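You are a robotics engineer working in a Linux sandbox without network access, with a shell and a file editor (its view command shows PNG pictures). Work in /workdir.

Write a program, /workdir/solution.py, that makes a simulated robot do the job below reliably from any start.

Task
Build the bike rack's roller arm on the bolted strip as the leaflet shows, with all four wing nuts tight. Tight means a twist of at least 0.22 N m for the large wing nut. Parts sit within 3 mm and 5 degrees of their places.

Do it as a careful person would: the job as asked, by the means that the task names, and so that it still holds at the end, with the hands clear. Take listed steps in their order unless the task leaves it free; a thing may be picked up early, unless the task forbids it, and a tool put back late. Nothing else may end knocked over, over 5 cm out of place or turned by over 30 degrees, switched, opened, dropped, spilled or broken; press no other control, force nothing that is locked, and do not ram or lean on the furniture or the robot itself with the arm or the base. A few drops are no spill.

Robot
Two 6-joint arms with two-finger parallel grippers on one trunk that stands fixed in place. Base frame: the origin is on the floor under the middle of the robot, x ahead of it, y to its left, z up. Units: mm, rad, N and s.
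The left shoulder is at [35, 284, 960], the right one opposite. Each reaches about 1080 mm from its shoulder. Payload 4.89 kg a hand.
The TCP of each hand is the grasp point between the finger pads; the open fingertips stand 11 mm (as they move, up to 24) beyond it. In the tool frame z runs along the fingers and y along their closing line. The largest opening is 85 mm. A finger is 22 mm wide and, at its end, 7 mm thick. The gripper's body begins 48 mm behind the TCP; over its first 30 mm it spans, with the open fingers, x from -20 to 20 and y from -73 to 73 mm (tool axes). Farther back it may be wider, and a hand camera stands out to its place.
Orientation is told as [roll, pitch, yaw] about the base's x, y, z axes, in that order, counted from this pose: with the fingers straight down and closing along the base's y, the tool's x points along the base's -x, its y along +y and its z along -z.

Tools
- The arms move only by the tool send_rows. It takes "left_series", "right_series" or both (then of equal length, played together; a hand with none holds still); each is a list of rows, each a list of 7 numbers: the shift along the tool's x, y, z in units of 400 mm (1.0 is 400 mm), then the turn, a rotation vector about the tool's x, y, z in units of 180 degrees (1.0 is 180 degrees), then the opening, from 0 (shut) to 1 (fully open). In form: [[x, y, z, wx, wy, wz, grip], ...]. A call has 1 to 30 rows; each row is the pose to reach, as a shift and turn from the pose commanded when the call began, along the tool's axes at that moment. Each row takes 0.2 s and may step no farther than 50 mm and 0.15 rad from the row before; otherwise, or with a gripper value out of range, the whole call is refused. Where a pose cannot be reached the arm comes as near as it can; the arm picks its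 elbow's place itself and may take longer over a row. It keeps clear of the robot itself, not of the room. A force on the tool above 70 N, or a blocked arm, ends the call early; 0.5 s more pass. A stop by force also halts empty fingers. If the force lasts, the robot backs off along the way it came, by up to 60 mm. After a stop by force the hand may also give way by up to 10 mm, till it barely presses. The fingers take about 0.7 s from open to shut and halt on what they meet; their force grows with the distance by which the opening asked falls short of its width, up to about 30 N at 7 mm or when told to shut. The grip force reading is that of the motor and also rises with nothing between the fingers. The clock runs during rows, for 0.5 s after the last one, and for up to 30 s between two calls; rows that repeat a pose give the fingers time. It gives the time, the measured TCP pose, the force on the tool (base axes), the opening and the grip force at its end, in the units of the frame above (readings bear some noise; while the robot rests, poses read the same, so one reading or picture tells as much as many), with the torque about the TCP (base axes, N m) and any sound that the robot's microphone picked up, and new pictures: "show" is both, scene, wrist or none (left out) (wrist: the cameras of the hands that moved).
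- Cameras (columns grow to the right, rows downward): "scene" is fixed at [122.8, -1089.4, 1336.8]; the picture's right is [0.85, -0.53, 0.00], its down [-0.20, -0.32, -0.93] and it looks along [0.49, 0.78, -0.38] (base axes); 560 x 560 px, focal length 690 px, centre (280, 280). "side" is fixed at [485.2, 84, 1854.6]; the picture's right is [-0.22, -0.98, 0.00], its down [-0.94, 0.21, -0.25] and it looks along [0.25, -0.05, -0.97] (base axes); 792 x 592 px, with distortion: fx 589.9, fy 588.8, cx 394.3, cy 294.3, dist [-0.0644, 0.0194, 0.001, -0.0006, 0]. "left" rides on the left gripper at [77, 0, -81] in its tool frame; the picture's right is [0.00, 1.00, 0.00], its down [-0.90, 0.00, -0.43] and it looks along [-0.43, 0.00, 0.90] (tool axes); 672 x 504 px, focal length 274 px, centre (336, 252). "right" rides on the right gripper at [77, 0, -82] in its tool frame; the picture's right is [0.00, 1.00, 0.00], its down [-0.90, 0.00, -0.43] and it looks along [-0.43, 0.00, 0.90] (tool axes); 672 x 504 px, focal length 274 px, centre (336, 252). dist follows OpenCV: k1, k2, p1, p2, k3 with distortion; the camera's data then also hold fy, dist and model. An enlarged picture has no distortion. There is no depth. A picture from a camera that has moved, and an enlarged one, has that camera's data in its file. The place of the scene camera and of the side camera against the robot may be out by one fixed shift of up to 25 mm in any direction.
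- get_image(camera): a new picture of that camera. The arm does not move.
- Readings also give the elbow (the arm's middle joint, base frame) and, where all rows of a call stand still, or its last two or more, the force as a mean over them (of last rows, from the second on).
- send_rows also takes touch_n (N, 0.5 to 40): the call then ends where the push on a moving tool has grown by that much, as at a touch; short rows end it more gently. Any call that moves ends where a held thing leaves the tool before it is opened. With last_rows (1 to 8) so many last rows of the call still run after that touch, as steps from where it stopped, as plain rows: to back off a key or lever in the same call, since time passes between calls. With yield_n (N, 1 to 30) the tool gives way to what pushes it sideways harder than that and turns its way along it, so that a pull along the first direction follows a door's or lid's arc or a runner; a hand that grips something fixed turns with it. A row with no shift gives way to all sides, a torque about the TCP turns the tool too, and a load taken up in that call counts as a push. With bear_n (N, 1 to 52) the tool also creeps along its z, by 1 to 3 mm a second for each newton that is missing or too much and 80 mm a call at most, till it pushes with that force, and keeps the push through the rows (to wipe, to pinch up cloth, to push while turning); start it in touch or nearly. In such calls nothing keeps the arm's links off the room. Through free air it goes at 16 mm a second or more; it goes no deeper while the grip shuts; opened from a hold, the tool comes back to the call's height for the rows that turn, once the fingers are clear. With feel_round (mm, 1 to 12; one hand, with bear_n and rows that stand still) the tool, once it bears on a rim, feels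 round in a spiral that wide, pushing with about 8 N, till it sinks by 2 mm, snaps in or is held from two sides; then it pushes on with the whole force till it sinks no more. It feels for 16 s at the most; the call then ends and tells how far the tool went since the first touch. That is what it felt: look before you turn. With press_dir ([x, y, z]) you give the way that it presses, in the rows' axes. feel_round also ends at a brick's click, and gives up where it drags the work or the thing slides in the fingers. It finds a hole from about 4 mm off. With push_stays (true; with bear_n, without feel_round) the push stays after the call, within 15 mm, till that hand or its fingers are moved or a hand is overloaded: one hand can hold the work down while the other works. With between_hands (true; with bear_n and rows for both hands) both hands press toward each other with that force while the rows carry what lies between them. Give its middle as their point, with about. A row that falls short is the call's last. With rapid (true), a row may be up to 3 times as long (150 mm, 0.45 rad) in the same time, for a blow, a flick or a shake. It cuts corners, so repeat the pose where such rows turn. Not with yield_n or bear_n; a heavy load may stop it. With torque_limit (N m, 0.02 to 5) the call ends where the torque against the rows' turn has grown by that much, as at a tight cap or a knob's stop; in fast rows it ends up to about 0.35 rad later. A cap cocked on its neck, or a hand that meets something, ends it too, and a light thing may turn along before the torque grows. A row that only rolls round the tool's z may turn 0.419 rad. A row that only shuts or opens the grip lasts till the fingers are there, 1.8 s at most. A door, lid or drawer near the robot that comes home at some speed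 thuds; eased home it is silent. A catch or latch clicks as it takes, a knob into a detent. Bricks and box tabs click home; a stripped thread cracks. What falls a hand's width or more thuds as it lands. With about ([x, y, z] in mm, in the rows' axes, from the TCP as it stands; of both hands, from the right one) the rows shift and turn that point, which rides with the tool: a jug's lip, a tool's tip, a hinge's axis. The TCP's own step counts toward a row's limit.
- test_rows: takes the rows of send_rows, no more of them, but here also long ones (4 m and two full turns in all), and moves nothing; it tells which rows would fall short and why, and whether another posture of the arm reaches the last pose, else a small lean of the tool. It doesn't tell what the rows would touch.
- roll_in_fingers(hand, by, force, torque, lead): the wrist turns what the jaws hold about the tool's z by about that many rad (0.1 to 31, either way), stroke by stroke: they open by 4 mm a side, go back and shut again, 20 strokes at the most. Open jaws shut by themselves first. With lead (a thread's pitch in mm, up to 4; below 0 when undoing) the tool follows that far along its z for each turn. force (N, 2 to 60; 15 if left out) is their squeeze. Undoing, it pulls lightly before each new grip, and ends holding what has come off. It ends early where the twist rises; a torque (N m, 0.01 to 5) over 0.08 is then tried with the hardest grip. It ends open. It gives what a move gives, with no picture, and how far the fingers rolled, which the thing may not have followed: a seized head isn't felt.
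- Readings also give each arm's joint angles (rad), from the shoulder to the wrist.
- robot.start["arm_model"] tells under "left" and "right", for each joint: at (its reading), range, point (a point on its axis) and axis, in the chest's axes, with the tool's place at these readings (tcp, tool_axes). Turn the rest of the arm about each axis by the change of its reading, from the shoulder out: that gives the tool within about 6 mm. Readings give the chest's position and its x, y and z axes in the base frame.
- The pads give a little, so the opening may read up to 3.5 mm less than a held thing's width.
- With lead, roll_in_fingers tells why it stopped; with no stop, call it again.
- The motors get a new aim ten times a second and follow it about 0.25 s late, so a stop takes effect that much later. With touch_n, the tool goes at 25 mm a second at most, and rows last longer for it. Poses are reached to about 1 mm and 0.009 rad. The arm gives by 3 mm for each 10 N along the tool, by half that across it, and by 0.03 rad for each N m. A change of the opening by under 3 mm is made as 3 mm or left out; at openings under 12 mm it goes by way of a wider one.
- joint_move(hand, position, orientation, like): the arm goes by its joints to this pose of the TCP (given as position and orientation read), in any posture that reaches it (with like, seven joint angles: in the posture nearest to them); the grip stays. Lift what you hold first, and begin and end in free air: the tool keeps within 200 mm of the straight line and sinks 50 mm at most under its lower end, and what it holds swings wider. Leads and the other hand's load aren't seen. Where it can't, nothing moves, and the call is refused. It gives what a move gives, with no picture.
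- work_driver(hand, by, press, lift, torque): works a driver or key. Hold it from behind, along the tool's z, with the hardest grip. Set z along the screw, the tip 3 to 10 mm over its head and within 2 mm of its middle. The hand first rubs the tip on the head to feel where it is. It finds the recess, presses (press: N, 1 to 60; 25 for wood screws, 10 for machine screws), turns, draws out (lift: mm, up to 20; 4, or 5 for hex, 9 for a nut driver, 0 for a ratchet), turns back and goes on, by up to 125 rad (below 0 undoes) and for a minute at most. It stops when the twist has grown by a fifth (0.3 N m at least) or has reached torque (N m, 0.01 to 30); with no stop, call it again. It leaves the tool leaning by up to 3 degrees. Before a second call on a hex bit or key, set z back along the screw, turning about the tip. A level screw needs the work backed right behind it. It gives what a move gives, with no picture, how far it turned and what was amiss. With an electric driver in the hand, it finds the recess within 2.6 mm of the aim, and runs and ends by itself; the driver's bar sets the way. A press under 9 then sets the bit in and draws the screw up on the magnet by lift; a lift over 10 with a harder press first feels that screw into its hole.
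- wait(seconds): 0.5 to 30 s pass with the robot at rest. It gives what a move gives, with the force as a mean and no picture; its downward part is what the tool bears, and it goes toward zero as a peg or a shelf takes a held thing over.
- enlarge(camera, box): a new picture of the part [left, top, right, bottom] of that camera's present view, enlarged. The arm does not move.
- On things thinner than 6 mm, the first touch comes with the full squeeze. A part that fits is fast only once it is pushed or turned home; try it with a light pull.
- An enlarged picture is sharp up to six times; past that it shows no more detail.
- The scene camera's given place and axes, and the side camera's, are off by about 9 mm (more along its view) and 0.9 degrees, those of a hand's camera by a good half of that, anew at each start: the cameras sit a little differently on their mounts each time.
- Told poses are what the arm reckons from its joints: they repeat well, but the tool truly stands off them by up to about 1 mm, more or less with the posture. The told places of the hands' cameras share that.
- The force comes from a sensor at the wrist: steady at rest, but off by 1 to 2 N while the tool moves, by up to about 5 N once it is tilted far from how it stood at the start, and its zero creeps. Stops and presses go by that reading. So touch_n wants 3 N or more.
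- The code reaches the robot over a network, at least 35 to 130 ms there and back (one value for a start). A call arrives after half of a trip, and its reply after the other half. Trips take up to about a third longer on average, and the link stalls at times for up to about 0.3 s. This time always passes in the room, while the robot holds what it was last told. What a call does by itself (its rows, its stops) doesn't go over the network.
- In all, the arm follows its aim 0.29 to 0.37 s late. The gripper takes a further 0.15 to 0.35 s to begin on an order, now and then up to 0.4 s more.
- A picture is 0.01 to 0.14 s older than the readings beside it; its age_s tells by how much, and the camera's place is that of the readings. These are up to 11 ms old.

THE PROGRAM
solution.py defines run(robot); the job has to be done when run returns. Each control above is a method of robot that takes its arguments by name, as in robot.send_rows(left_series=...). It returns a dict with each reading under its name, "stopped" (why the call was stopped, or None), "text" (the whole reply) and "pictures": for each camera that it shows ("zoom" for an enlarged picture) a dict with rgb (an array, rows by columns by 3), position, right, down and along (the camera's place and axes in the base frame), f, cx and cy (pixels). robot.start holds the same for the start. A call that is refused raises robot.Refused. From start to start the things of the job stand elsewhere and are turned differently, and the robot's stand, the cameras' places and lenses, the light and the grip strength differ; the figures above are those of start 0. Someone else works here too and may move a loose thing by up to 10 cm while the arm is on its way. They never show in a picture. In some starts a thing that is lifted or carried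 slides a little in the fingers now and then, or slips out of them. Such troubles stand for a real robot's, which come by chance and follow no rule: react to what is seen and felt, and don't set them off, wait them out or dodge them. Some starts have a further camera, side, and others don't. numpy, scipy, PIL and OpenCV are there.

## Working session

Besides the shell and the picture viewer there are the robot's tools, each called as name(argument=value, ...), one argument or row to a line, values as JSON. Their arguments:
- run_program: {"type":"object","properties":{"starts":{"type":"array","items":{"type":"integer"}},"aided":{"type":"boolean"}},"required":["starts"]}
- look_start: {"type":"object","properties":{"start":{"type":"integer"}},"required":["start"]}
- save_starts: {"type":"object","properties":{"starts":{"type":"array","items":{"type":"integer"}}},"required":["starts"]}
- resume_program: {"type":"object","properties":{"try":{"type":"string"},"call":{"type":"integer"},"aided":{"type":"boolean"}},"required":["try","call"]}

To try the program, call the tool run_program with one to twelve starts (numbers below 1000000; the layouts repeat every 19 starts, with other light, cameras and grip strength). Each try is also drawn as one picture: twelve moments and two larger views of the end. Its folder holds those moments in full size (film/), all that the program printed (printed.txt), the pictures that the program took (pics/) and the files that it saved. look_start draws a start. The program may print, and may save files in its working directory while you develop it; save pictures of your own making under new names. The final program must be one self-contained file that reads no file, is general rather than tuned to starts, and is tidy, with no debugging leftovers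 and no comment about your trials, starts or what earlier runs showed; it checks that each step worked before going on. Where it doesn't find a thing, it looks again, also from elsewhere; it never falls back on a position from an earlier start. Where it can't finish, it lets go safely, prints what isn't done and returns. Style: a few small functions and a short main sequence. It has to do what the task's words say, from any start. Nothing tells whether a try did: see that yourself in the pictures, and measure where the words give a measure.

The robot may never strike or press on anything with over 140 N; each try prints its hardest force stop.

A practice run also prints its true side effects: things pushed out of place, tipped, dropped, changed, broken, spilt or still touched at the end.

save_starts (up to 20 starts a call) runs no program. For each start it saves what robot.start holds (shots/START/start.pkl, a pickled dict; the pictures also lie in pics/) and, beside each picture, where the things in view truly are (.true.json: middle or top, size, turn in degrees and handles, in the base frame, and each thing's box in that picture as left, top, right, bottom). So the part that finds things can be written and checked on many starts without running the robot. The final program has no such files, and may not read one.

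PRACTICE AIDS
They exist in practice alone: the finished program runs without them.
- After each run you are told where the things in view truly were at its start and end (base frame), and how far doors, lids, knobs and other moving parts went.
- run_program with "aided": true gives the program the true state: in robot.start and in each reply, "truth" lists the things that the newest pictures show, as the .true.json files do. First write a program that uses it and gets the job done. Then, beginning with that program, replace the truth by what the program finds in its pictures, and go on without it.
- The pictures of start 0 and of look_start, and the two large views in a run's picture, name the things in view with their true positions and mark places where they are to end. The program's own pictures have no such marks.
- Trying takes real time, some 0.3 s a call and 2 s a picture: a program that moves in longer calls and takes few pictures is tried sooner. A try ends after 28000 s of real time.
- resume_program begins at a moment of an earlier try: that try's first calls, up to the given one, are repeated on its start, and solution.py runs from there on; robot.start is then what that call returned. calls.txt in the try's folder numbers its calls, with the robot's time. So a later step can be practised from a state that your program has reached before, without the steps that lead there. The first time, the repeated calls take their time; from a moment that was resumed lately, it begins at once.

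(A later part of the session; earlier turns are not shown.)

View /workdir/tmp/s1.png

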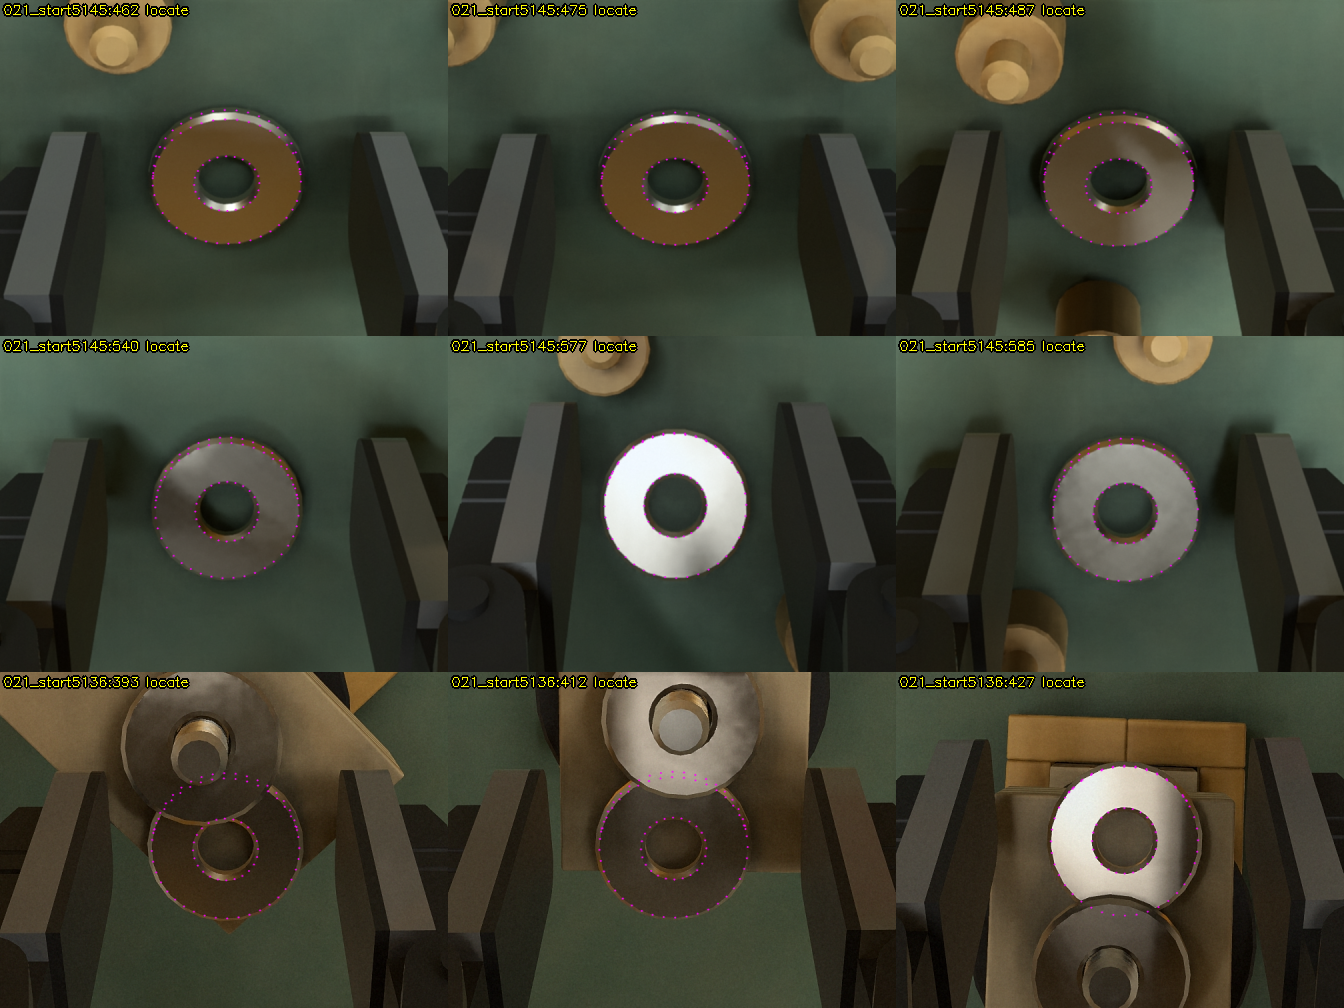

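```bash
cd /workdir; wc -l src/*
```

```text
   77 src/1_geom.py
  229 src/2_edges.py
   89 src/3_parts.py
  248 src/4_arm.py
   94 src/5_bench.py
  175 src/6_find.py
  247 src/7_plan.py
  309 src/8_handle.py
   90 src/8_nuts.py
   68 src/9_main.py
 1626 total
```

```bash
cd /workdir; cat src/1_geom.py src/3_parts.py src/4_arm.py
```

```text
"""Builds the bike rack's roller arm on its bolted strip, in the order of the leaflet.

Parts are found, and found again before each grasp and each insertion, by fitting edge models to the
pictures of the hand cameras. Poses are 4 x 4 matrices in mm; angles are in degrees.
"""
import copy
import itertools
from contextlib import suppress
from dataclasses import dataclass, field, replace
from functools import cached_property, lru_cache, partial

import cv2
import numpy as np
from scipy.spatial.transform import Rotation

# ---------------------------------------------------------------- poses

X, Y, Z = np.eye(3)
norm = np.linalg.norm


def unit(v):
    return v / norm(v, axis=-1, keepdims=True)


def turn(axis, degrees=None):
    """Rotation about an axis by degrees, or by a rotation vector."""
    return Rotation.from_rotvec(axis if degrees is None else np.radians(degrees) * np.asarray(axis)).as_matrix()


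def rotvec(R):
    return Rotation.from_matrix(R).as_rotvec()


def swing(a, b):
    """The shortest rotation that takes direction a to direction b."""
    return Rotation.align_vectors([b], [a])[0].as_matrix()


def pose(p=(0, 0, 0), R=np.eye(3)):
    T = np.eye(4)
    T[:3, :3], T[:3, 3] = R, p
    return T


def spin(axis, degrees):
    return pose(R=turn(axis, degrees))


def inv(T):
    return pose(-T[:3, :3].T @ T[:3, 3], T[:3, :3].T)


def apply(T, points):
    """Points (n x 3, or one) moved by a pose, or by each of a stack of poses."""
    origin = T[:3, 3] if T.ndim == 2 else T[:, None, :3, 3]
    return np.asarray(points, float) @ np.swapaxes(T[..., :3, :3], -1, -2) + origin


def shifted(T, by):
    T = T.copy()
    T[..., :3, 3] += by
    return T


def tilt_of(T):
    return np.degrees(np.arccos(np.clip(abs(T[..., 2, 2]), 0, 1)))


def levelled(T):
    return pose(T[:3, 3], swing(T[:3, 2], Z * np.sign(T[2, 2])) @ T[:3, :3])


def angle_between(A, B):
    return np.degrees(norm(rotvec(A[:3, :3].T @ B[:3, :3])))


# ---------------------------------------------------------------- the kit

BOLT_Y = (141.5, 45.0, -45.0, -141.5)  # along the strip
BOLT_TOP, COVER_TOP, BOARD, PITCH = 119.3, 107.0, 15.0, 1.25
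HOLES = [(0, y) for y in BOLT_Y]
WING = [(7.7, 2.9), (12.9, 4.6), (19.7, 13.2), (19.7, 20.35), (15.85, 23.2), (11.6, 21.7), (6.5, 10.0)]
HALF_FORK = [(18.8, 66), (-30, 66), (-84.8, 54), (-84.8, 36), (-40, 28), (-22.4, 14)]


def disc(radius, height, hole, sides=40, bevel=0.0):
    return Shape().add(ring(radius, sides), 0, height, bevel=bevel).drill(hole, 0, height)


def wing_nut():
    shape = Shape(1.0).add(ring(8.25, 32), 0, 11.7, bevel=0.6).drill(4.2, 0, 11.7)
    for s in (1, -1):
        shape.add(WING, -2, 2, pose(R=np.c_[s * Y, Z, s * X]))
    return shape


def tyre_fork():
    half, prong = np.array(HALF_FORK), np.array([(-19, 66), *HALF_FORK[1:], (-19, 14)])
    outline = np.vstack([half, (-19.2, 0), half[::-1] * [1, -1]])
    pieces = [rectangle(19, 66), prong, prong[::-1] * [1, -1]]
    return Shape(2.5).add(outline, 0, BOARD, pieces=pieces).drill(4.7, 0, BOARD, HOLES[1:3])


def bolted_strip():
    shape = Shape(3.0).add(rectangle(19, 166.5), 0, BOARD)
    shape.edges = shape.edges[(shape.edges[:, 2] > BOARD - 1) | (abs(shape.edges[:, 1]) < 135)]
    for place in HOLES:
        shape.add(ring(4, 12, place), BOLT_TOP - 21.6, BOLT_TOP - 1.5)
    return shape


@lru_cache(None)
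def bolt_tips(ys):
    shape = Shape(1.0).drill(3, BOLT_TOP, BOLT_TOP, [(0, y) for y in ys])
    for y in ys:
        shape.add(ring(4, 24, (0, y)), BOLT_TOP - 21.6, BOLT_TOP - 1.5)
    return shape


@lru_cache(None)
def bolt_in_cover(y, washer):
    """A bolt's tip with the cover around it, and with or without its washer."""
    shape = Shape(3.0).add(rectangle(19, 166.5), COVER_TOP - BOARD, COVER_TOP)
    shape.edges = shape.edges[abs(shape.edges[:, 1] - y) < 40]
    shape.step, top = 1.0, COVER_TOP + 3 * washer
    if washer:
        shape.add(ring(11.4, 40, (0, y)), COVER_TOP, top)
    shape.drill(5.05 if washer else 4.7, top, top, [(0, y)]).drill(3, BOLT_TOP, BOLT_TOP, [(0, y)])
    return shape.add(ring(4, 24, (0, y)), top, BOLT_TOP - 1.5)


SHAPE = dict(flange=disc(24.9, 8, 4.65, bevel=0.5), roller=disc(16.95, 60, 5.6, bevel=0.1),
             spacer=disc(20.05, 31, 4.6, sides=8), washer=disc(11.4, 3, 5.05, bevel=0.1),
             cover=Shape(3.0).add(rectangle(19, 166.5), 0, BOARD).drill(4.7, 0, BOARD, HOLES),
             fork=tyre_fork(), nut=wing_nut())
STRIP, BOARDS = bolted_strip(), ("fork", "cover")
BOLTS = [prism(ring(4, 12, place), BOARD, BOLT_TOP) for place in HOLES]
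SPINS = dict(flange=24, roller=24, washer=24, spacer=8, nut=2, cover=2, fork=1)  # like poses about the hole

# The leaflet's steps: the part, the places along the strip, the height of the seat.
# The inner nuts come first, because the cover rests on the spacers.
OUTER, INNER = BOLT_Y[::3], BOLT_Y[1:3]
LEAFLET = [("flange", OUTER, 15), ("roller", OUTER, 23), ("flange", OUTER, 83), ("spacer", INNER, 15),
           ("fork", [0], 46), ("spacer", INNER, 61), ("cover", [0], 92), ("washer", BOLT_Y, 107),
           ("nut", INNER + OUTER, 110)]

# The mat and what is fixed to it, about the middle of the strip.
BENCH_HEIGHT = 750.0  # a first guess for the search
MAT_X, MAT_Y, TABLE, LEAFLET_FOOT, WALL = (-185, 135), (-460, 460), -12.0, 140, 285
PEGS = [(0, -235 - 55 * k) for k in range(4)]
RESTS = [("cover", (100, 0, 12)), ("fork", (104, 330, 12))] + [("washer", (*peg, 12)) for peg in PEGS]
FIXTURES = ([box((-32, 32), (s * 135, s * 179), (0, 12)) for s in (1, -1)]
            + [box((73, 127), (s * 81, s * 99), (0, 12)) for s in (1, -1)]
            + [box((17, 124), (330 + s * 36, 330 + s * 54), (0, 12)) for s in (1, -1)]
            + [prism(ring(r, 12, peg), 0, top) for peg in PEGS for r, top in ((9, 12), (2.7, 20))])


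@lru_cache(None)
def symmetries(kind):
    """The moves of a part that leave it looking the same."""
    height = 2 * SHAPE[kind].centre[2]
    flips = [np.eye(4)] + [pose(height * Z, turn(X, 180))] * (kind != "nut")
    return np.array([flip @ spin(Z, 360 * k / SPINS[kind]) for flip in flips for k in range(SPINS[kind])])


# ---------------------------------------------------------------- the arms

FULL_OPENING = 85.0
DOWN = np.diag([-1.0, 1.0, -1.0])  # the tool's axes at roll, pitch and yaw zero
STRETCH_MARGIN = 5.0               # how far short of straight the arm stays
TWIST_LIMIT = 170.0                # the last joint's range, less a margin
PAD_EDGES = [((-10.5, 0, -30), (-10.5, 0, -5)), ((-6, 0, -0.2), (6, 0, -0.2)), ((11, 1.75, -35), (11, 1.75, -6)),
             ((11, 6.8, -12), (11, 6.8, -6)), ((10, 1.5, -1.75), (10, 6, -1.75)), ((11, 1.5, -37.25), (11, 6, -37.25))]


class Mishap(Exception):
    """A step did not go as planned."""


class Slip(Mishap):
    """The held part has left the fingers."""


def fingertip(opening):
    """How far the fingertips stand beyond the TCP."""
    return 24.3 - 57 * (1 - np.cos(np.arcsin((opening / 2 - 5.9) / 57)))


def hand_boxes(opening):
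    """Pads, fingers, links, body and camera, each as its x, y and z ranges in the tool's frame."""
    y, tip = opening / 2, fingertip(opening)
    finger = [((-11, 11), (y, y + 7.5), (tip - 38, tip)), ((-8, 8), (y + 7, y + 14), (tip - 44, tip - 6)),
              ((-15, 15), (y, y + 32), (-48, tip - 43)), ((-20, 20), (0, y / 2 + 51), (-66, -48)),
              ((-20, 20), (0, 71), (-102, -66))]
    body = [((-38, 38), (-38, 38), (-180, -102)), ((-54, -29), (-18, 18), (-120, -82)),
            ((65, 97), (-16, 16), (-115, -83)), ((37, 70), (-8, 8), (-128, -105))]
    return [(xs, sorted(np.multiply(ys, s)), zs) for xs, ys, zs in finger for s in (1, -1)] + body


@lru_cache(64)
def hand_points(opening, shut):
    """Points all over the hand as it shuts from one opening to the other."""
    points = []
    for ranges in hand_boxes(opening) + hand_boxes(shut)[:2]:
        grid = np.stack(np.meshgrid(*(np.linspace(a, b, int((b - a) / 10) + 2) for a, b in ranges)), -1).reshape(-1, 3)
        points.append(grid[((grid == grid.min(0)) | (grid == grid.max(0))).any(1)])
    return np.vstack(points)


def told_axes(picture):
    return Rotation.from_matrix(np.c_[picture["right"], picture["down"], picture["along"]]).as_matrix()


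class Arm:
    """One arm with its gripper and camera."""

    def __init__(self, robot, side):
        self.robot, self.side, self.asked = robot, side, FULL_OPENING
        self.shift = np.zeros(3)  # from this arm's readings to the frame that both arms share
        self.load = self.held = self.grasp = None  # the part in hand, its pose in the tool's frame, the grasp
        self.read(robot.start)
        self.measure_links(robot.start["arm_model"][side], robot.start["chest position"])
        self.calibrate(robot.start["pictures"][side])
        self.home = pose([400, 520 * np.sign(self.shoulder[1]), 1080], DOWN)  # clear of the bench and the other arm

    def measure_links(self, model, chest):
        points, axes = np.array(model["point"]), np.array(model["axis"])
        self.shoulder, self.offset = points[0] + chest, (points[6] - points[0]) @ axes[1]
        links = np.diff(points[[0, 3, 4]], axis=0)
        self.length = norm(links - np.outer(links @ axes[1], axes[1]), axis=1).sum()
        self.wrist = abs((points[6] - points[5]) @ axes[5])
        self.hand = norm(np.cross(model["tcp"] - points[5], axes[5]))

    def calibrate(self, picture):
        """Find the camera's true place on the hand from where it sees the finger pads."""
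        self.told_eye = inv(self.T) @ pose(picture["position"], told_axes(picture))
        self.lens, pads = View(picture, self.told_eye), Shape(1.0)
        for s in (1, -1):
            for a, b in (np.array(PAD_EDGES) + [0, self.width / 2, fingertip(self.width)]) * [1, s, 1]:
                pads.edge(a, b, X, X)
        guesses = [pose(z * Z, turn(Z, a)) for z in range(-18, 19, 3) for a in (-1.5, 0, 1.5)]
        T, self.calibration = best_fit(pads, guesses, self.lens, 16, [4, 4, 6, 2, 2, 2], 6)
        self.eye = inv(T) @ self.told_eye

    def read(self, reply):
        R = Rotation.from_euler("xyz", reply[self.side + "_orientation"]).as_matrix() @ DOWN
        self.T = pose(reply[self.side + "_position"] + self.shift, R)
        self.width = reply[self.side + "_grip_width"]
        self.force, self.moment = (np.array(reply[self.side + name]) for name in ("_wrist_force", "_moment"))

    def carried(self):
        """Points of the held part, in the tool's frame."""
        return apply(self.held, self.load.shape.points) if self.load else np.zeros((0, 3))

    # Reach. These take a pose of the tool, or a stack of them.

    def joints(self, T):
        """The places of the three wrist joints, and the direction of the last joint's zero."""
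        centre = T[..., :3, 3] - self.hand * T[..., :3, 2]
        x, y, _ = np.moveaxis(centre - self.shoulder, -1, 0)
        plane = np.arctan2(y, x) - np.arcsin(np.clip(self.offset / np.hypot(x, y), -1, 1))
        across = np.stack([-np.sin(plane), np.cos(plane), 0 * plane], -1)
        zero = unit(np.cross(T[..., :3, 2], across))
        bend = centre - self.wrist * zero
        return np.stack([centre, bend, bend - self.offset * across], -2), zero

    def twist(self, T):
        zero = self.joints(T)[1]
        return np.degrees(np.arctan2(-(zero * T[..., :3, 1]).sum(-1), -(zero * T[..., :3, 0]).sum(-1)))

    def spare_reach(self, T):
        return self.length - STRETCH_MARGIN - norm(self.joints(T)[0][..., 2, :] - self.shoulder, axis=-1)

    def twisted(self, T, twist):
        return T @ spin(Z, self.twist(T) - twist)

    def drawn_in(self, T):
        """The pose, drawn toward the shoulder as far as the reach demands."""
        for _ in range(20):
            if self.spare_reach(T) >= -1:
                break
            T = shifted(T, unit((self.shoulder - T[:3, 3]) * [1, 1, 0]) * -self.spare_reach(T))
        return T

    def headroom(self, relief, T, opening, shut, margin):
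        """How far the arm could sink from this pose before it came within margin of something."""
        joints = self.joints(T)[0]
        forearm = joints[2] + np.outer([0.1, 0.2, 0.3], self.shoulder - joints[2])
        return min(relief.headroom(apply(T, hand_points(round(opening), round(shut))), margin),
                   relief.headroom(np.vstack([joints, forearm]), 56) - 62)

    # Motion. These give why the arm stopped early, or None.

    def send(self, rows, **options):
        """Play rows of shift (mm), rotation vector (rad) and opening (mm)."""
        rows = np.array(rows, float) / [400, 400, 400, np.pi, np.pi, np.pi, FULL_OPENING]
        try:
            reply = self.robot.send_rows(**{self.side + "_series": rows.tolist()}, **options)
        except self.robot.Refused as refusal:
            raise Mishap(refusal) from None
        self.read(reply)
        if self.load and (self.width < 0.5 * self.grasp.width or "left the tool" in (reply["stopped"] or "")):
            lost, self.load = self.load, None
            lost.T = self.T @ self.held
            raise Slip(f"the {lost.kind} left the fingers")
        return reply["stopped"]

    def between(self, A, B, step):
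        """Poses from A to B that ease in and out and keep the last joint within its range."""
        tilt, a, b = rotvec(swing(A[:3, 2], B[:3, 2])), self.twist(A), self.twist(B)
        n = int(1.5 * norm(B[:3, 3] - A[:3, 3]) / step) + 1
        while True:
            s = np.arange(1, n + 1) / n
            poses = [self.drawn_in(self.twisted(pose(A[:3, 3] + k * (B - A)[:3, 3], turn(k * tilt) @ A[:3, :3]),
                                                a + k * (b - a))) for k in s * s * (3 - 2 * s)]
            worst = max(map(angle_between, [A] + poses, poses))
            if worst < 7.8:
                return poses
            n = int(n * worst / 7.5) + 1

    def follow(self, poses, **options):
        start = self.T
        while poses:
            steps = [inv(start) @ T for T in poses[:len(poses) // 2 if 30 < len(poses) <= 60 else 30]]
            rows = [[*D[:3, 3], *rotvec(D[:3, :3]), self.asked] for D in steps]
            rows = list(itertools.takewhile(lambda row: norm(row[3:6]) < 2.8, rows))
            stopped = self.send(rows, **options)
            if stopped:
                return stopped
            start, poses = poses[len(rows) - 1], poses[len(rows):]
        return None

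    def move(self, *targets, step=42.0):
        """Move through free air. A long way may end a little off, which a second move makes up for."""
        for way in (targets, targets[-1:]):
            poses = [self.T]
            for T in way:
                if T is way[-1] or norm((T - poses[-1])[:3, 3]) > 3 or angle_between(T, poses[-1]) > 1:
                    poses += self.between(poses[-1], T, step)
            if stopped := self.follow(poses[1:] + poses[-1:]):
                raise Mishap(stopped)
            if norm((self.T - poses[-1])[:3, 3]) < 10:
                return
        raise Mishap("the arm fell short")

    def feel(self, *legs, touch=6.0):
        """Move straight along the legs, each a target and the length of a row, till the tool touches."""
        poses = [self.T]
        for T, step in legs:
            start = poses[-1]
            n = int(max(norm((T - start)[:3, 3]) / step, angle_between(start, T) / 3)) + 1
            D = inv(start) @ T
            poses += [start @ pose(k / n * D[:3, 3], turn(k / n * rotvec(D[:3, :3]))) for k in range(1, n + 1)]
        return self.follow(poses[1:], touch_n=touch)

    def settle(self, T, within):
        for _ in range(3):
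            if norm((T - self.T)[:3, 3]) < within and angle_between(self.T, T) < 0.5 * within:
                break
            self.move(T)

    def grip(self, opening):
        self.asked = float(np.clip(opening, 0, FULL_OPENING))
        self.send([[0, 0, 0, 0, 0, 0, self.asked]] * 2)

    def take(self, part):
        """Shut the fingers on a part; they must stop at the width of the grasp."""
        opening = self.asked
        self.grip(0)
        if not -4 < self.width - self.grasp.width < 2.5:
            self.grip(opening)
            raise Mishap(f"the fingers missed the {part.kind}")
        self.load = part

    def let_go(self, opening):
        self.load = None
        self.grip(opening)

    # Pictures.

    def fingers(self, T):
        return [box(*ranges).at(T) for ranges in hand_boxes(self.width)[:6]]

    def sight(self, T):
        """What the camera would have in view from a pose of the tool."""
        return self.lens.behind(self.fingers(T), T @ self.eye)

    def view(self, picture):
        tool = pose(self.T[:3, 3], told_axes(picture) @ self.told_eye[:3, :3].T)
        return View(picture, tool @ self.eye, self.fingers(tool))

    def enlarge(self, low, high):
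        return self.robot.enlarge(camera=self.side, box=np.rint([*low, *high]).astype(int).tolist())["pictures"]["zoom"]

    def look(self, points, border):
        """A picture that is enlarged to show the points with a border (mm) around them."""
        uv = self.sight(self.T).project(np.vstack([points + border * d for d in (X, -X, Y, -Y)]))
        low, high, whole = uv.min(0).clip(0, self.lens.size), uv.max(0).clip(0, self.lens.size), self.lens.size
        half = whole * np.clip(((high - low) / whole).max(), 0.2, 1) / 2
        middle = np.clip((low + high) / 2, half, whole - half)
        return self.view(self.enlarge(middle - half, middle + half))

    def look_wide(self):
        """A sharp picture of all that lies clear of the fingers, put together from four enlarged ones."""
        size = np.array([4, 3]) * min(round(0.195 * self.lens.f), self.lens.size[0] // 8)
        corner = np.array([self.lens.size[0] // 2 - size[0], 0])
        tiles = [self.enlarge(corner + size * at, corner + size * at + size) for at in ((0, 0), (1, 0), (0, 1), (1, 1))]
        a, b, c, d = (np.asarray(tile["rgb"], np.float32)[..., :3] + 1 for tile in tiles)
        top, bottom = (np.hstack([l, r * np.median(l[:, -2:] / r[:, :2], (0, 1))]) for l, r in ((a, b), (c, d)))
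        rgb = np.vstack([top, bottom * np.median(top[-2:] / bottom[:2], (0, 1))])
        return self.view(dict(tiles[0], rgb=rgb))
```

```bash
cd /workdir; cat src/2_edges.py src/5_bench.py
```

```text
# ---------------------------------------------------------------- shapes

def ring(radius, n=40, at=(0, 0)):
    a = (np.arange(n) + 0.5) * 2 * np.pi / n
    return np.c_[np.cos(a), np.sin(a)] * radius + at


def rectangle(dx, dy, at=(0, 0)):
    return np.array([[dx, -dy], [dx, dy], [-dx, dy], [-dx, -dy]], float) + at


def outward(outline):
    """An anticlockwise outline in the plane z = 0, and the normals of its sides."""
    flat = np.c_[outline, np.zeros(len(outline))]
    return flat, unit(np.cross(np.roll(flat, -1, 0) - flat, Z))


class Solid:
    """A convex body."""

    def __init__(self, corners, normals):
        self.corners, self.normals, self.offsets = corners, normals, (corners @ normals.T).max(0)
        self.centre = corners.mean(0)
        self.radius = norm(corners - self.centre, axis=1).max()

    def at(self, T):
        return Solid(apply(T, self.corners), self.normals @ T[:3, :3].T)

    def hides(self, points, eye, margin):
        """Which points lie behind the body, grown by margin, as seen from eye."""
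        rate, room = (eye - points) @ self.normals.T, self.offsets + margin - points @ self.normals.T
        t = room / np.where(abs(rate) < 1e-9, 1e-9, rate)
        return np.where(rate < 0, t, 0).max(1).clip(0) < np.where(rate >= 0, t, 1).min(1)


def prism(outline, z0, z1):
    flat, normals = outward(outline)
    return Solid(np.vstack([flat + z0 * Z, flat + z1 * Z]), np.vstack([normals, Z, -Z]))


def box(xs, ys, zs):
    return prism(rectangle(np.ptp(xs) / 2, np.ptp(ys) / 2, (np.mean(xs), np.mean(ys))), *zs)


class Shape:
    """A body made of prisms: points along its edges, and its convex pieces."""

    def __init__(self, step=1.5):
        self.step, self.solids = step, []
        self.edges = np.zeros((0, 13))  # point, stretch of edge, both faces' normals, seen only in outline

    def edge(self, a, b, n1, n2, T=np.eye(4), smooth=False):
        n = max(1, round(norm(b - a) / self.step))
        points = apply(T, a + (b - a) * (np.arange(n)[:, None] + 0.5) / n)
        rest = np.r_[T[:3, :3] @ (b - a) / n, T[:3, :3] @ n1, T[:3, :3] @ n2, smooth]
        self.edges = np.vstack([self.edges, np.c_[points, np.tile(rest, (n, 1))]])

    def add(self, outline, z0, z1, T=np.eye(4), pieces=None, bevel=0.0):
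        flat, normals = outward(outline)
        top, bottom = (z1 - bevel) * Z, (z0 + bevel) * Z
        for a, b, n, before in zip(flat, np.roll(flat, -1, 0), normals, np.roll(normals, 1, 0)):
            self.edge(a + top, b + top, n, Z, T)
            self.edge(a + bottom, b + bottom, n, -Z, T)
            self.edge(a + bottom, a + top, n, before, T, smooth=True)
        self.solids += [prism(piece, z0, z1).at(T) for piece in pieces or [outline]]
        return self

    def drill(self, radius, z0, z1, places=((0, 0),)):
        for place in places:
            rim = outward(ring(radius, 24, place))[0]
            for a, b in zip(rim, np.roll(rim, -1, 0)):
                self.edge(a + z1 * Z, b + z1 * Z, Z, Z)
                self.edge(a + z0 * Z, b + z0 * Z, -Z, -Z)
        return self

    def at(self, T):
        return [solid.at(T) for solid in self.solids]

    @cached_property
    def points(self):
        return self.edges[::1 + len(self.edges) // 400, :3]

    @cached_property
    def centre(self):
        return (self.edges[:, :3].min(0) + self.edges[:, :3].max(0)) / 2


# ---------------------------------------------------------------- fitting shapes to pictures

class View:
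    """A picture with its camera's pose; screens are the solids known to stand in the way."""

    def __init__(self, picture, T, screens=()):
        self.T, self.screens, self.rgb = T, list(screens), np.asarray(picture["rgb"])[..., :3]
        self.f, self.centre = picture["f"], np.array([picture["cx"], picture["cy"]]) - 0.5
        self.size = np.array(self.rgb.shape[1::-1])
        self.light = cv2.GaussianBlur((self.rgb.astype(np.float32) / 255) ** 2.2, (0, 0), 0.8)
        self.tone = np.sqrt(255 * self.light ** (1 / 2.2) + 8)

    def behind(self, screens, T=None):
        """The same picture with further screens, or as if taken from another pose."""
        view = copy.copy(self)
        view.screens, view.T = self.screens + screens, self.T if T is None else T
        return view

    def project(self, points):
        q = apply(inv(self.T), points)
        return q[..., :2] / np.maximum(q[..., 2:], 1) * self.f + self.centre

    def inside(self, uv, border=3):
        return ((uv > border) & (uv < self.size - 1 - border)).all(-1)

    def screened(self, points):
        hidden, eye = ~self.inside(self.project(points)), self.T[:3, 3]
        if self.screens:
            towards = np.array([solid.centre for solid in self.screens]) - eye
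            grazing = (towards ** 2).sum(1) - np.array([solid.radius + 1 for solid in self.screens]) ** 2
            near = (unit(points - eye) @ towards.T > np.sqrt(grazing.clip(0))).any(0) | (grazing < 0)
            for solid in itertools.compress(self.screens, near):
                hidden |= solid.hides(points, eye, 1.0)
        return hidden

    def visible_edges(self, shape, T):
        """The shape's edge points that can be seen: the points, their pixels, normals and weights.

        The weights add up to 1 if nothing stands in the way."""
        eye, e = apply(inv(T), self.T[:3, 3]), shape.edges
        front1, front2 = (((eye - e[:, :3]) * e[:, k:k + 3]).sum(1) > 0 for k in (6, 9))
        e = e[np.where(e[:, 12] > 0, front1 ^ front2, front1 | front2)]
        if len(shape.solids) > 1:
            e = e[~np.any([solid.hides(e[:, :3], eye, -0.25) for solid in shape.solids], 0)]
        points = apply(T, e[:, :3])
        uv, seen = self.project(points), ~self.screened(points)
        along = self.project(apply(T, e[:, :3] + 0.1 * e[:, 3:6])) - uv + 1e-9
        length = norm(along, axis=1)
        return e[seen, :3], uv[seen], unit(along[seen, ::-1]) * [1, -1], length[seen] / length.sum()

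    def find_edges(self, uv, normal, span):
        """For each edge point the best edge in the picture within span (pixels), and its clearness."""
        s = np.arange(-int(span) - 2, int(span) + 3)
        line = uv[:, None] + s[None, :, None] * normal[:, None]
        profile = sum(sample(self.light, line + k * normal[:, None, ::-1] * [1, -1]) for k in (-2, 0, 2)) / 3
        profile *= 3.6 * (profile.mean(1, keepdims=True) + 0.003) ** -0.77
        slope = norm(profile[:, 2:] - profile[:, :-2], axis=2)
        left, mid, right, s = slope[:, :-2], slope[:, 1:-1], slope[:, 2:], s[2:-2]
        clear = np.where((mid >= left) & (mid > right), mid ** 2 / (mid ** 2 + 0.5 ** 2), 0)
        best = (clear * np.exp(-(s / span) ** 2)).argmax(1)
        a, b, c, clear = (v[np.arange(len(best)), best] for v in (left, mid, right, clear))
        offset = s[best] + np.clip(0.5 * (c - a) / np.maximum(2 * b - a - c, 1e-6), -0.5, 0.5)
        return uv + offset[:, None] * normal, clear

    def top_view(self, image, frame, xs, ys):
        """The image laid on the frame's plane z = 0, and where it has any content."""
        uv = self.project(apply(frame, np.stack(np.broadcast_arrays(xs[:, None], ys[None], 0.0), -1)))
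        return sample(image, uv), self.inside(uv)


def sample(image, uv):
    uv = uv.astype(np.float32)
    return cv2.remap(image, uv[..., 0], uv[..., 1], cv2.INTER_LINEAR, borderMode=cv2.BORDER_REPLICATE)


def fit(shape, T, view, slack, axes=np.eye(3), least=0.0, all_round=False):
    """Fit a shape's pose to a view; it may shift (3 x mm) and turn (3 x degrees) by about slack along the axes.

    Gives the pose and the share of the edges in view (of at least so much of all) that the picture bears out.
    With all_round, that share is low unless edges of every direction are borne out."""
    sigma, x = np.r_[slack[:3], np.radians(slack[3:])] + 1e-6, np.zeros(6)
    steps, centre = np.diag([0.1] * 3 + [0.002] * 3), apply(T, shape.centre)
    scale = view.f / max(apply(inv(view.T), centre)[2], 30)

    def nudged(by):
        R = turn(axes @ by[3:])
        return pose(centre + axes @ by[:3] - R @ centre, R) @ T

    for reach in (3, 2, 1.2, 0.7, 0.5):
        points, uv, normal, weight = view.visible_edges(shape, nudged(x))
        if len(points) < 15:
            return T, 0.0
        found, clear = view.find_edges(uv, normal, max(reach * scale, 1.5))
        e, *moved = (((view.project(apply(nudged(at), points)) - found) * normal).sum(1) / scale
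                     for at in (x, *(x + steps)))
        J, dx = (np.array(moved) - e).T / steps.sum(0), np.zeros(6)
        for width in (1, 0.5, 0.3):
            w = clear * weight / weight.mean() / (1 + ((e + J @ dx) / (width * reach)) ** 2) ** 2 / (0.5 * reach) ** 2
            dx = -np.linalg.solve(J.T * w @ J + np.diag(sigma ** -2), J.T * w @ e + x / sigma ** 2)
        x += dx
    support = clear * np.exp(-0.5 * ((e + J @ dx) / max(0.35, 0.9 / scale)) ** 2)
    facing = weight * (ring(1, 24) @ normal.T) ** 4 + 1e-9
    weakest = (facing @ support / facing.sum(1)).min() if all_round else 1
    return nudged(x), min(weight @ support / max(weight.sum(), least), weakest + 0.25)


def search(shape, guesses, view, radius, keep):
    """Slide each guessed pose sideways by up to radius (mm); gives the poses that match the picture best."""
    camera, outline = inv(view.T), apply(guesses[0], shape.points)
    scale = view.f / max(apply(camera, outline.mean(0))[2], 30)
    pixels, margin = view.project(outline), 1.3 * scale * (radius + 25)
    low = np.clip(pixels.min(0) - margin, 0, view.size - 20).astype(int)
    high = np.clip(pixels.max(0) + margin, low + 20, view.size).astype(int)
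    step = 1.3 if radius < 12 else 2.0
    k = min(1.0, 2 / step / scale)
    tone = cv2.resize(view.tone[low[1]:high[1], low[0]:high[0]], None, fx=k, fy=k, interpolation=cv2.INTER_AREA)
    tone = cv2.GaussianBlur(tone, (0, 0), 0.6)
    g = (cv2.Sobel(tone, cv2.CV_32F, 1, 0) + 1j * cv2.Sobel(tone, cv2.CV_32F, 0, 1)) / 4
    field = (g * g).sum(2) / ((abs(g) ** 2).sum(2) + 0.7 ** 2)  # the edges' doubled directions
    field = cv2.GaussianBlur(np.dstack([field.real, field.imag]).astype(np.float32), (0, 0), 1.2)
    ticks = np.arange(-(radius // step), radius // step + 1) * step
    shifts = np.array([(x, y, 0) for x in ticks for y in ticks if np.hypot(x, y) <= radius + 0.6])
    ranked = []
    for T in guesses:
        points, _, normal, length = view.visible_edges(shape, T)
        if len(points) < 15:
            continue
        some = np.searchsorted(length.cumsum(), np.linspace(0.005, 0.995, 50 + len(points) // 8) * length.sum())
        doubled = (normal[some] @ [1, 1j]) ** 2
        weight = np.exp(3 * (doubled[:, None] / doubled).real).sum(1) ** -0.5  # rare directions count more
        q = (apply(camera @ T, points[some]) + (shifts @ camera[:3, :3].T)[:, None]).astype(np.float32)
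        seen = sample(field, (q[..., :2] / q[..., 2:] * view.f + view.centre - low + 0.5) * k - 0.5)
        match = (seen[..., 0] * doubled.real + seen[..., 1] * doubled.imag) @ weight / weight.sum()
        ranked.append((match.max(), shifted(T, shifts[match.argmax()])))
    return [T for _, T in sorted(ranked, key=lambda entry: -entry[0])[:keep]]


def best_fit(shape, guesses, view, radius, slack, keep=3, **options):
    fits = [fit(shape, T, view, slack, **options) for T in search(shape, guesses, view, radius, keep)]
    return max(fits, key=lambda entry: entry[1], default=(guesses[0], 0.0))


# ---------------------------------------------------------------- the bench and what lies on it

@dataclass(eq=False)
class Part:
    kind: str
    T: np.ndarray
    share: float = 0.6  # how well the last picture bore it out
    moves: int = 0      # how often it was set down elsewhere
    misses: list = field(default_factory=list)  # the tool's poses in which taking it went wrong

    @property
    def shape(self):
        return SHAPE[self.kind]

    @property
    def centre(self):
        return apply(self.T, self.shape.centre)


SEATS = [Part(kind, pose([0, y, z])) for kind, ys, z in LEAFLET for y in ys]  # in the strip's frame


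class Relief:
    """A height map of the bench with the given solids on it."""
    CELL, XS, YS = 2.0, np.arange(-340, 340, 2.0), np.arange(-760, 760, 2.0)

    def __init__(self, frame, solids):
        self.frame, self.grown = frame, {}
        x, y = np.meshgrid(self.XS, self.YS, indexing="ij")
        self.top = np.where((MAT_X[0] <= x) & (x <= MAT_X[1]) & (abs(y) <= MAT_Y[1]), 0, TABLE).astype(np.float32)
        leaflet = (x > LEAFLET_FOOT) & (abs(y) < 225)
        self.top[leaflet] = np.minimum(TABLE + (x[leaflet] - LEAFLET_FOOT) * 2.75, 280)
        self.top[x > WALL] = 2000
        for solid in solids:
            corners = apply(inv(frame), solid.corners)
            outline, cover = cv2.convexHull(self.cells(corners, 16)[:, ::-1].copy()), np.zeros(self.top.shape, np.uint8)
            cv2.fillConvexPoly(cover, outline, 1, shift=4)
            np.maximum(self.top, corners[:, 2].max(), out=self.top, where=cover > 0)

    def cells(self, points, fine=1):
        cells = (points[..., :2] - [self.XS[0], self.YS[0]]) / self.CELL
        return np.rint(cells.clip(0, np.array(self.top.shape) - 1) * fine).astype(np.int32)

    def headroom(self, points, margin=0):
        """The least height of the points over whatever lies under them or within margin to the side."""
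        n = 2 * round(margin / self.CELL) + 1
        if n not in self.grown:
            self.grown[n] = (cv2.dilate if n > 0 else cv2.erode)(self.top, np.ones((abs(n), abs(n)), np.uint8))
        points = apply(inv(self.frame), points)
        cells = self.cells(points)
        return (points[..., 2] - self.grown[n][cells[..., 0], cells[..., 1]]).min(-1)

    def rested(self, shape, T, eye):
        """The pose, moved along the line of sight till the shape rests on the bench."""
        ray = apply(T, shape.centre) - eye
        return shifted(T, -self.headroom(apply(T, shape.points)) * ray / ray[2])


class Bench:
    """What is known of the bench: its level frame, the loose strip, the parts and other things."""

    def __init__(self, frame, arms):
        self.frame, self.strip, self.arms = frame, frame, arms
        self.loose, self.mounted, self.clutter = [Part(kind, frame @ pose(p)) for kind, p in RESTS], [], []
        self.screwed = []  # for each nut on its bolt, the arm that turned it and the tool's last pose

    def lacks(self, kind):
        known = sum(part.kind == kind and part.share > SURE for part in self.loose + self.mounted)
        return known < sum(seat.kind == kind for seat in SEATS)

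    def things(self, without=None):
        """The solids of all parts, which hide what lies behind them."""
        loose = [solid for part in self.loose if part is not without for solid in part.shape.at(part.T)]
        return loose + [solid for part in self.mounted for solid in part.shape.at(self.strip @ part.T)]

    def bolts(self):
        return [bolt.at(self.strip) for bolt in BOLTS]

    def fixtures(self):
        return [f.at(self.frame) for f in FIXTURES] + [STRIP.solids[0].at(self.strip)] + self.bolts()

    def relief(self, without=None, finished=False):
        """The bench's heights as they are, or with the whole roller arm built."""
        to_come = [solid for seat in SEATS * finished for solid in seat.shape.at(self.strip @ seat.T)]
        return Relief(self.frame, self.fixtures() + self.things(without) + self.clutter + to_come)

    def ground(self, height=-np.inf):
        """What loose parts may rest on: the low fixtures, and the fork and the cover where they lie under that height."""
        boards = [solid for part in self.loose if part.kind in BOARDS for solid in part.shape.at(part.T)]
        boards += [solid for part in self.mounted if part.kind in BOARDS for solid in part.shape.at(self.strip @ part.T)]
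        low = [f.at(self.frame) for f in FIXTURES + STRIP.solids[:1] if f.corners[:, 2].max() <= BOARD]
        return Relief(self.frame, low + [solid for solid in boards if solid.corners[:, 2].max() < height + 6])
```

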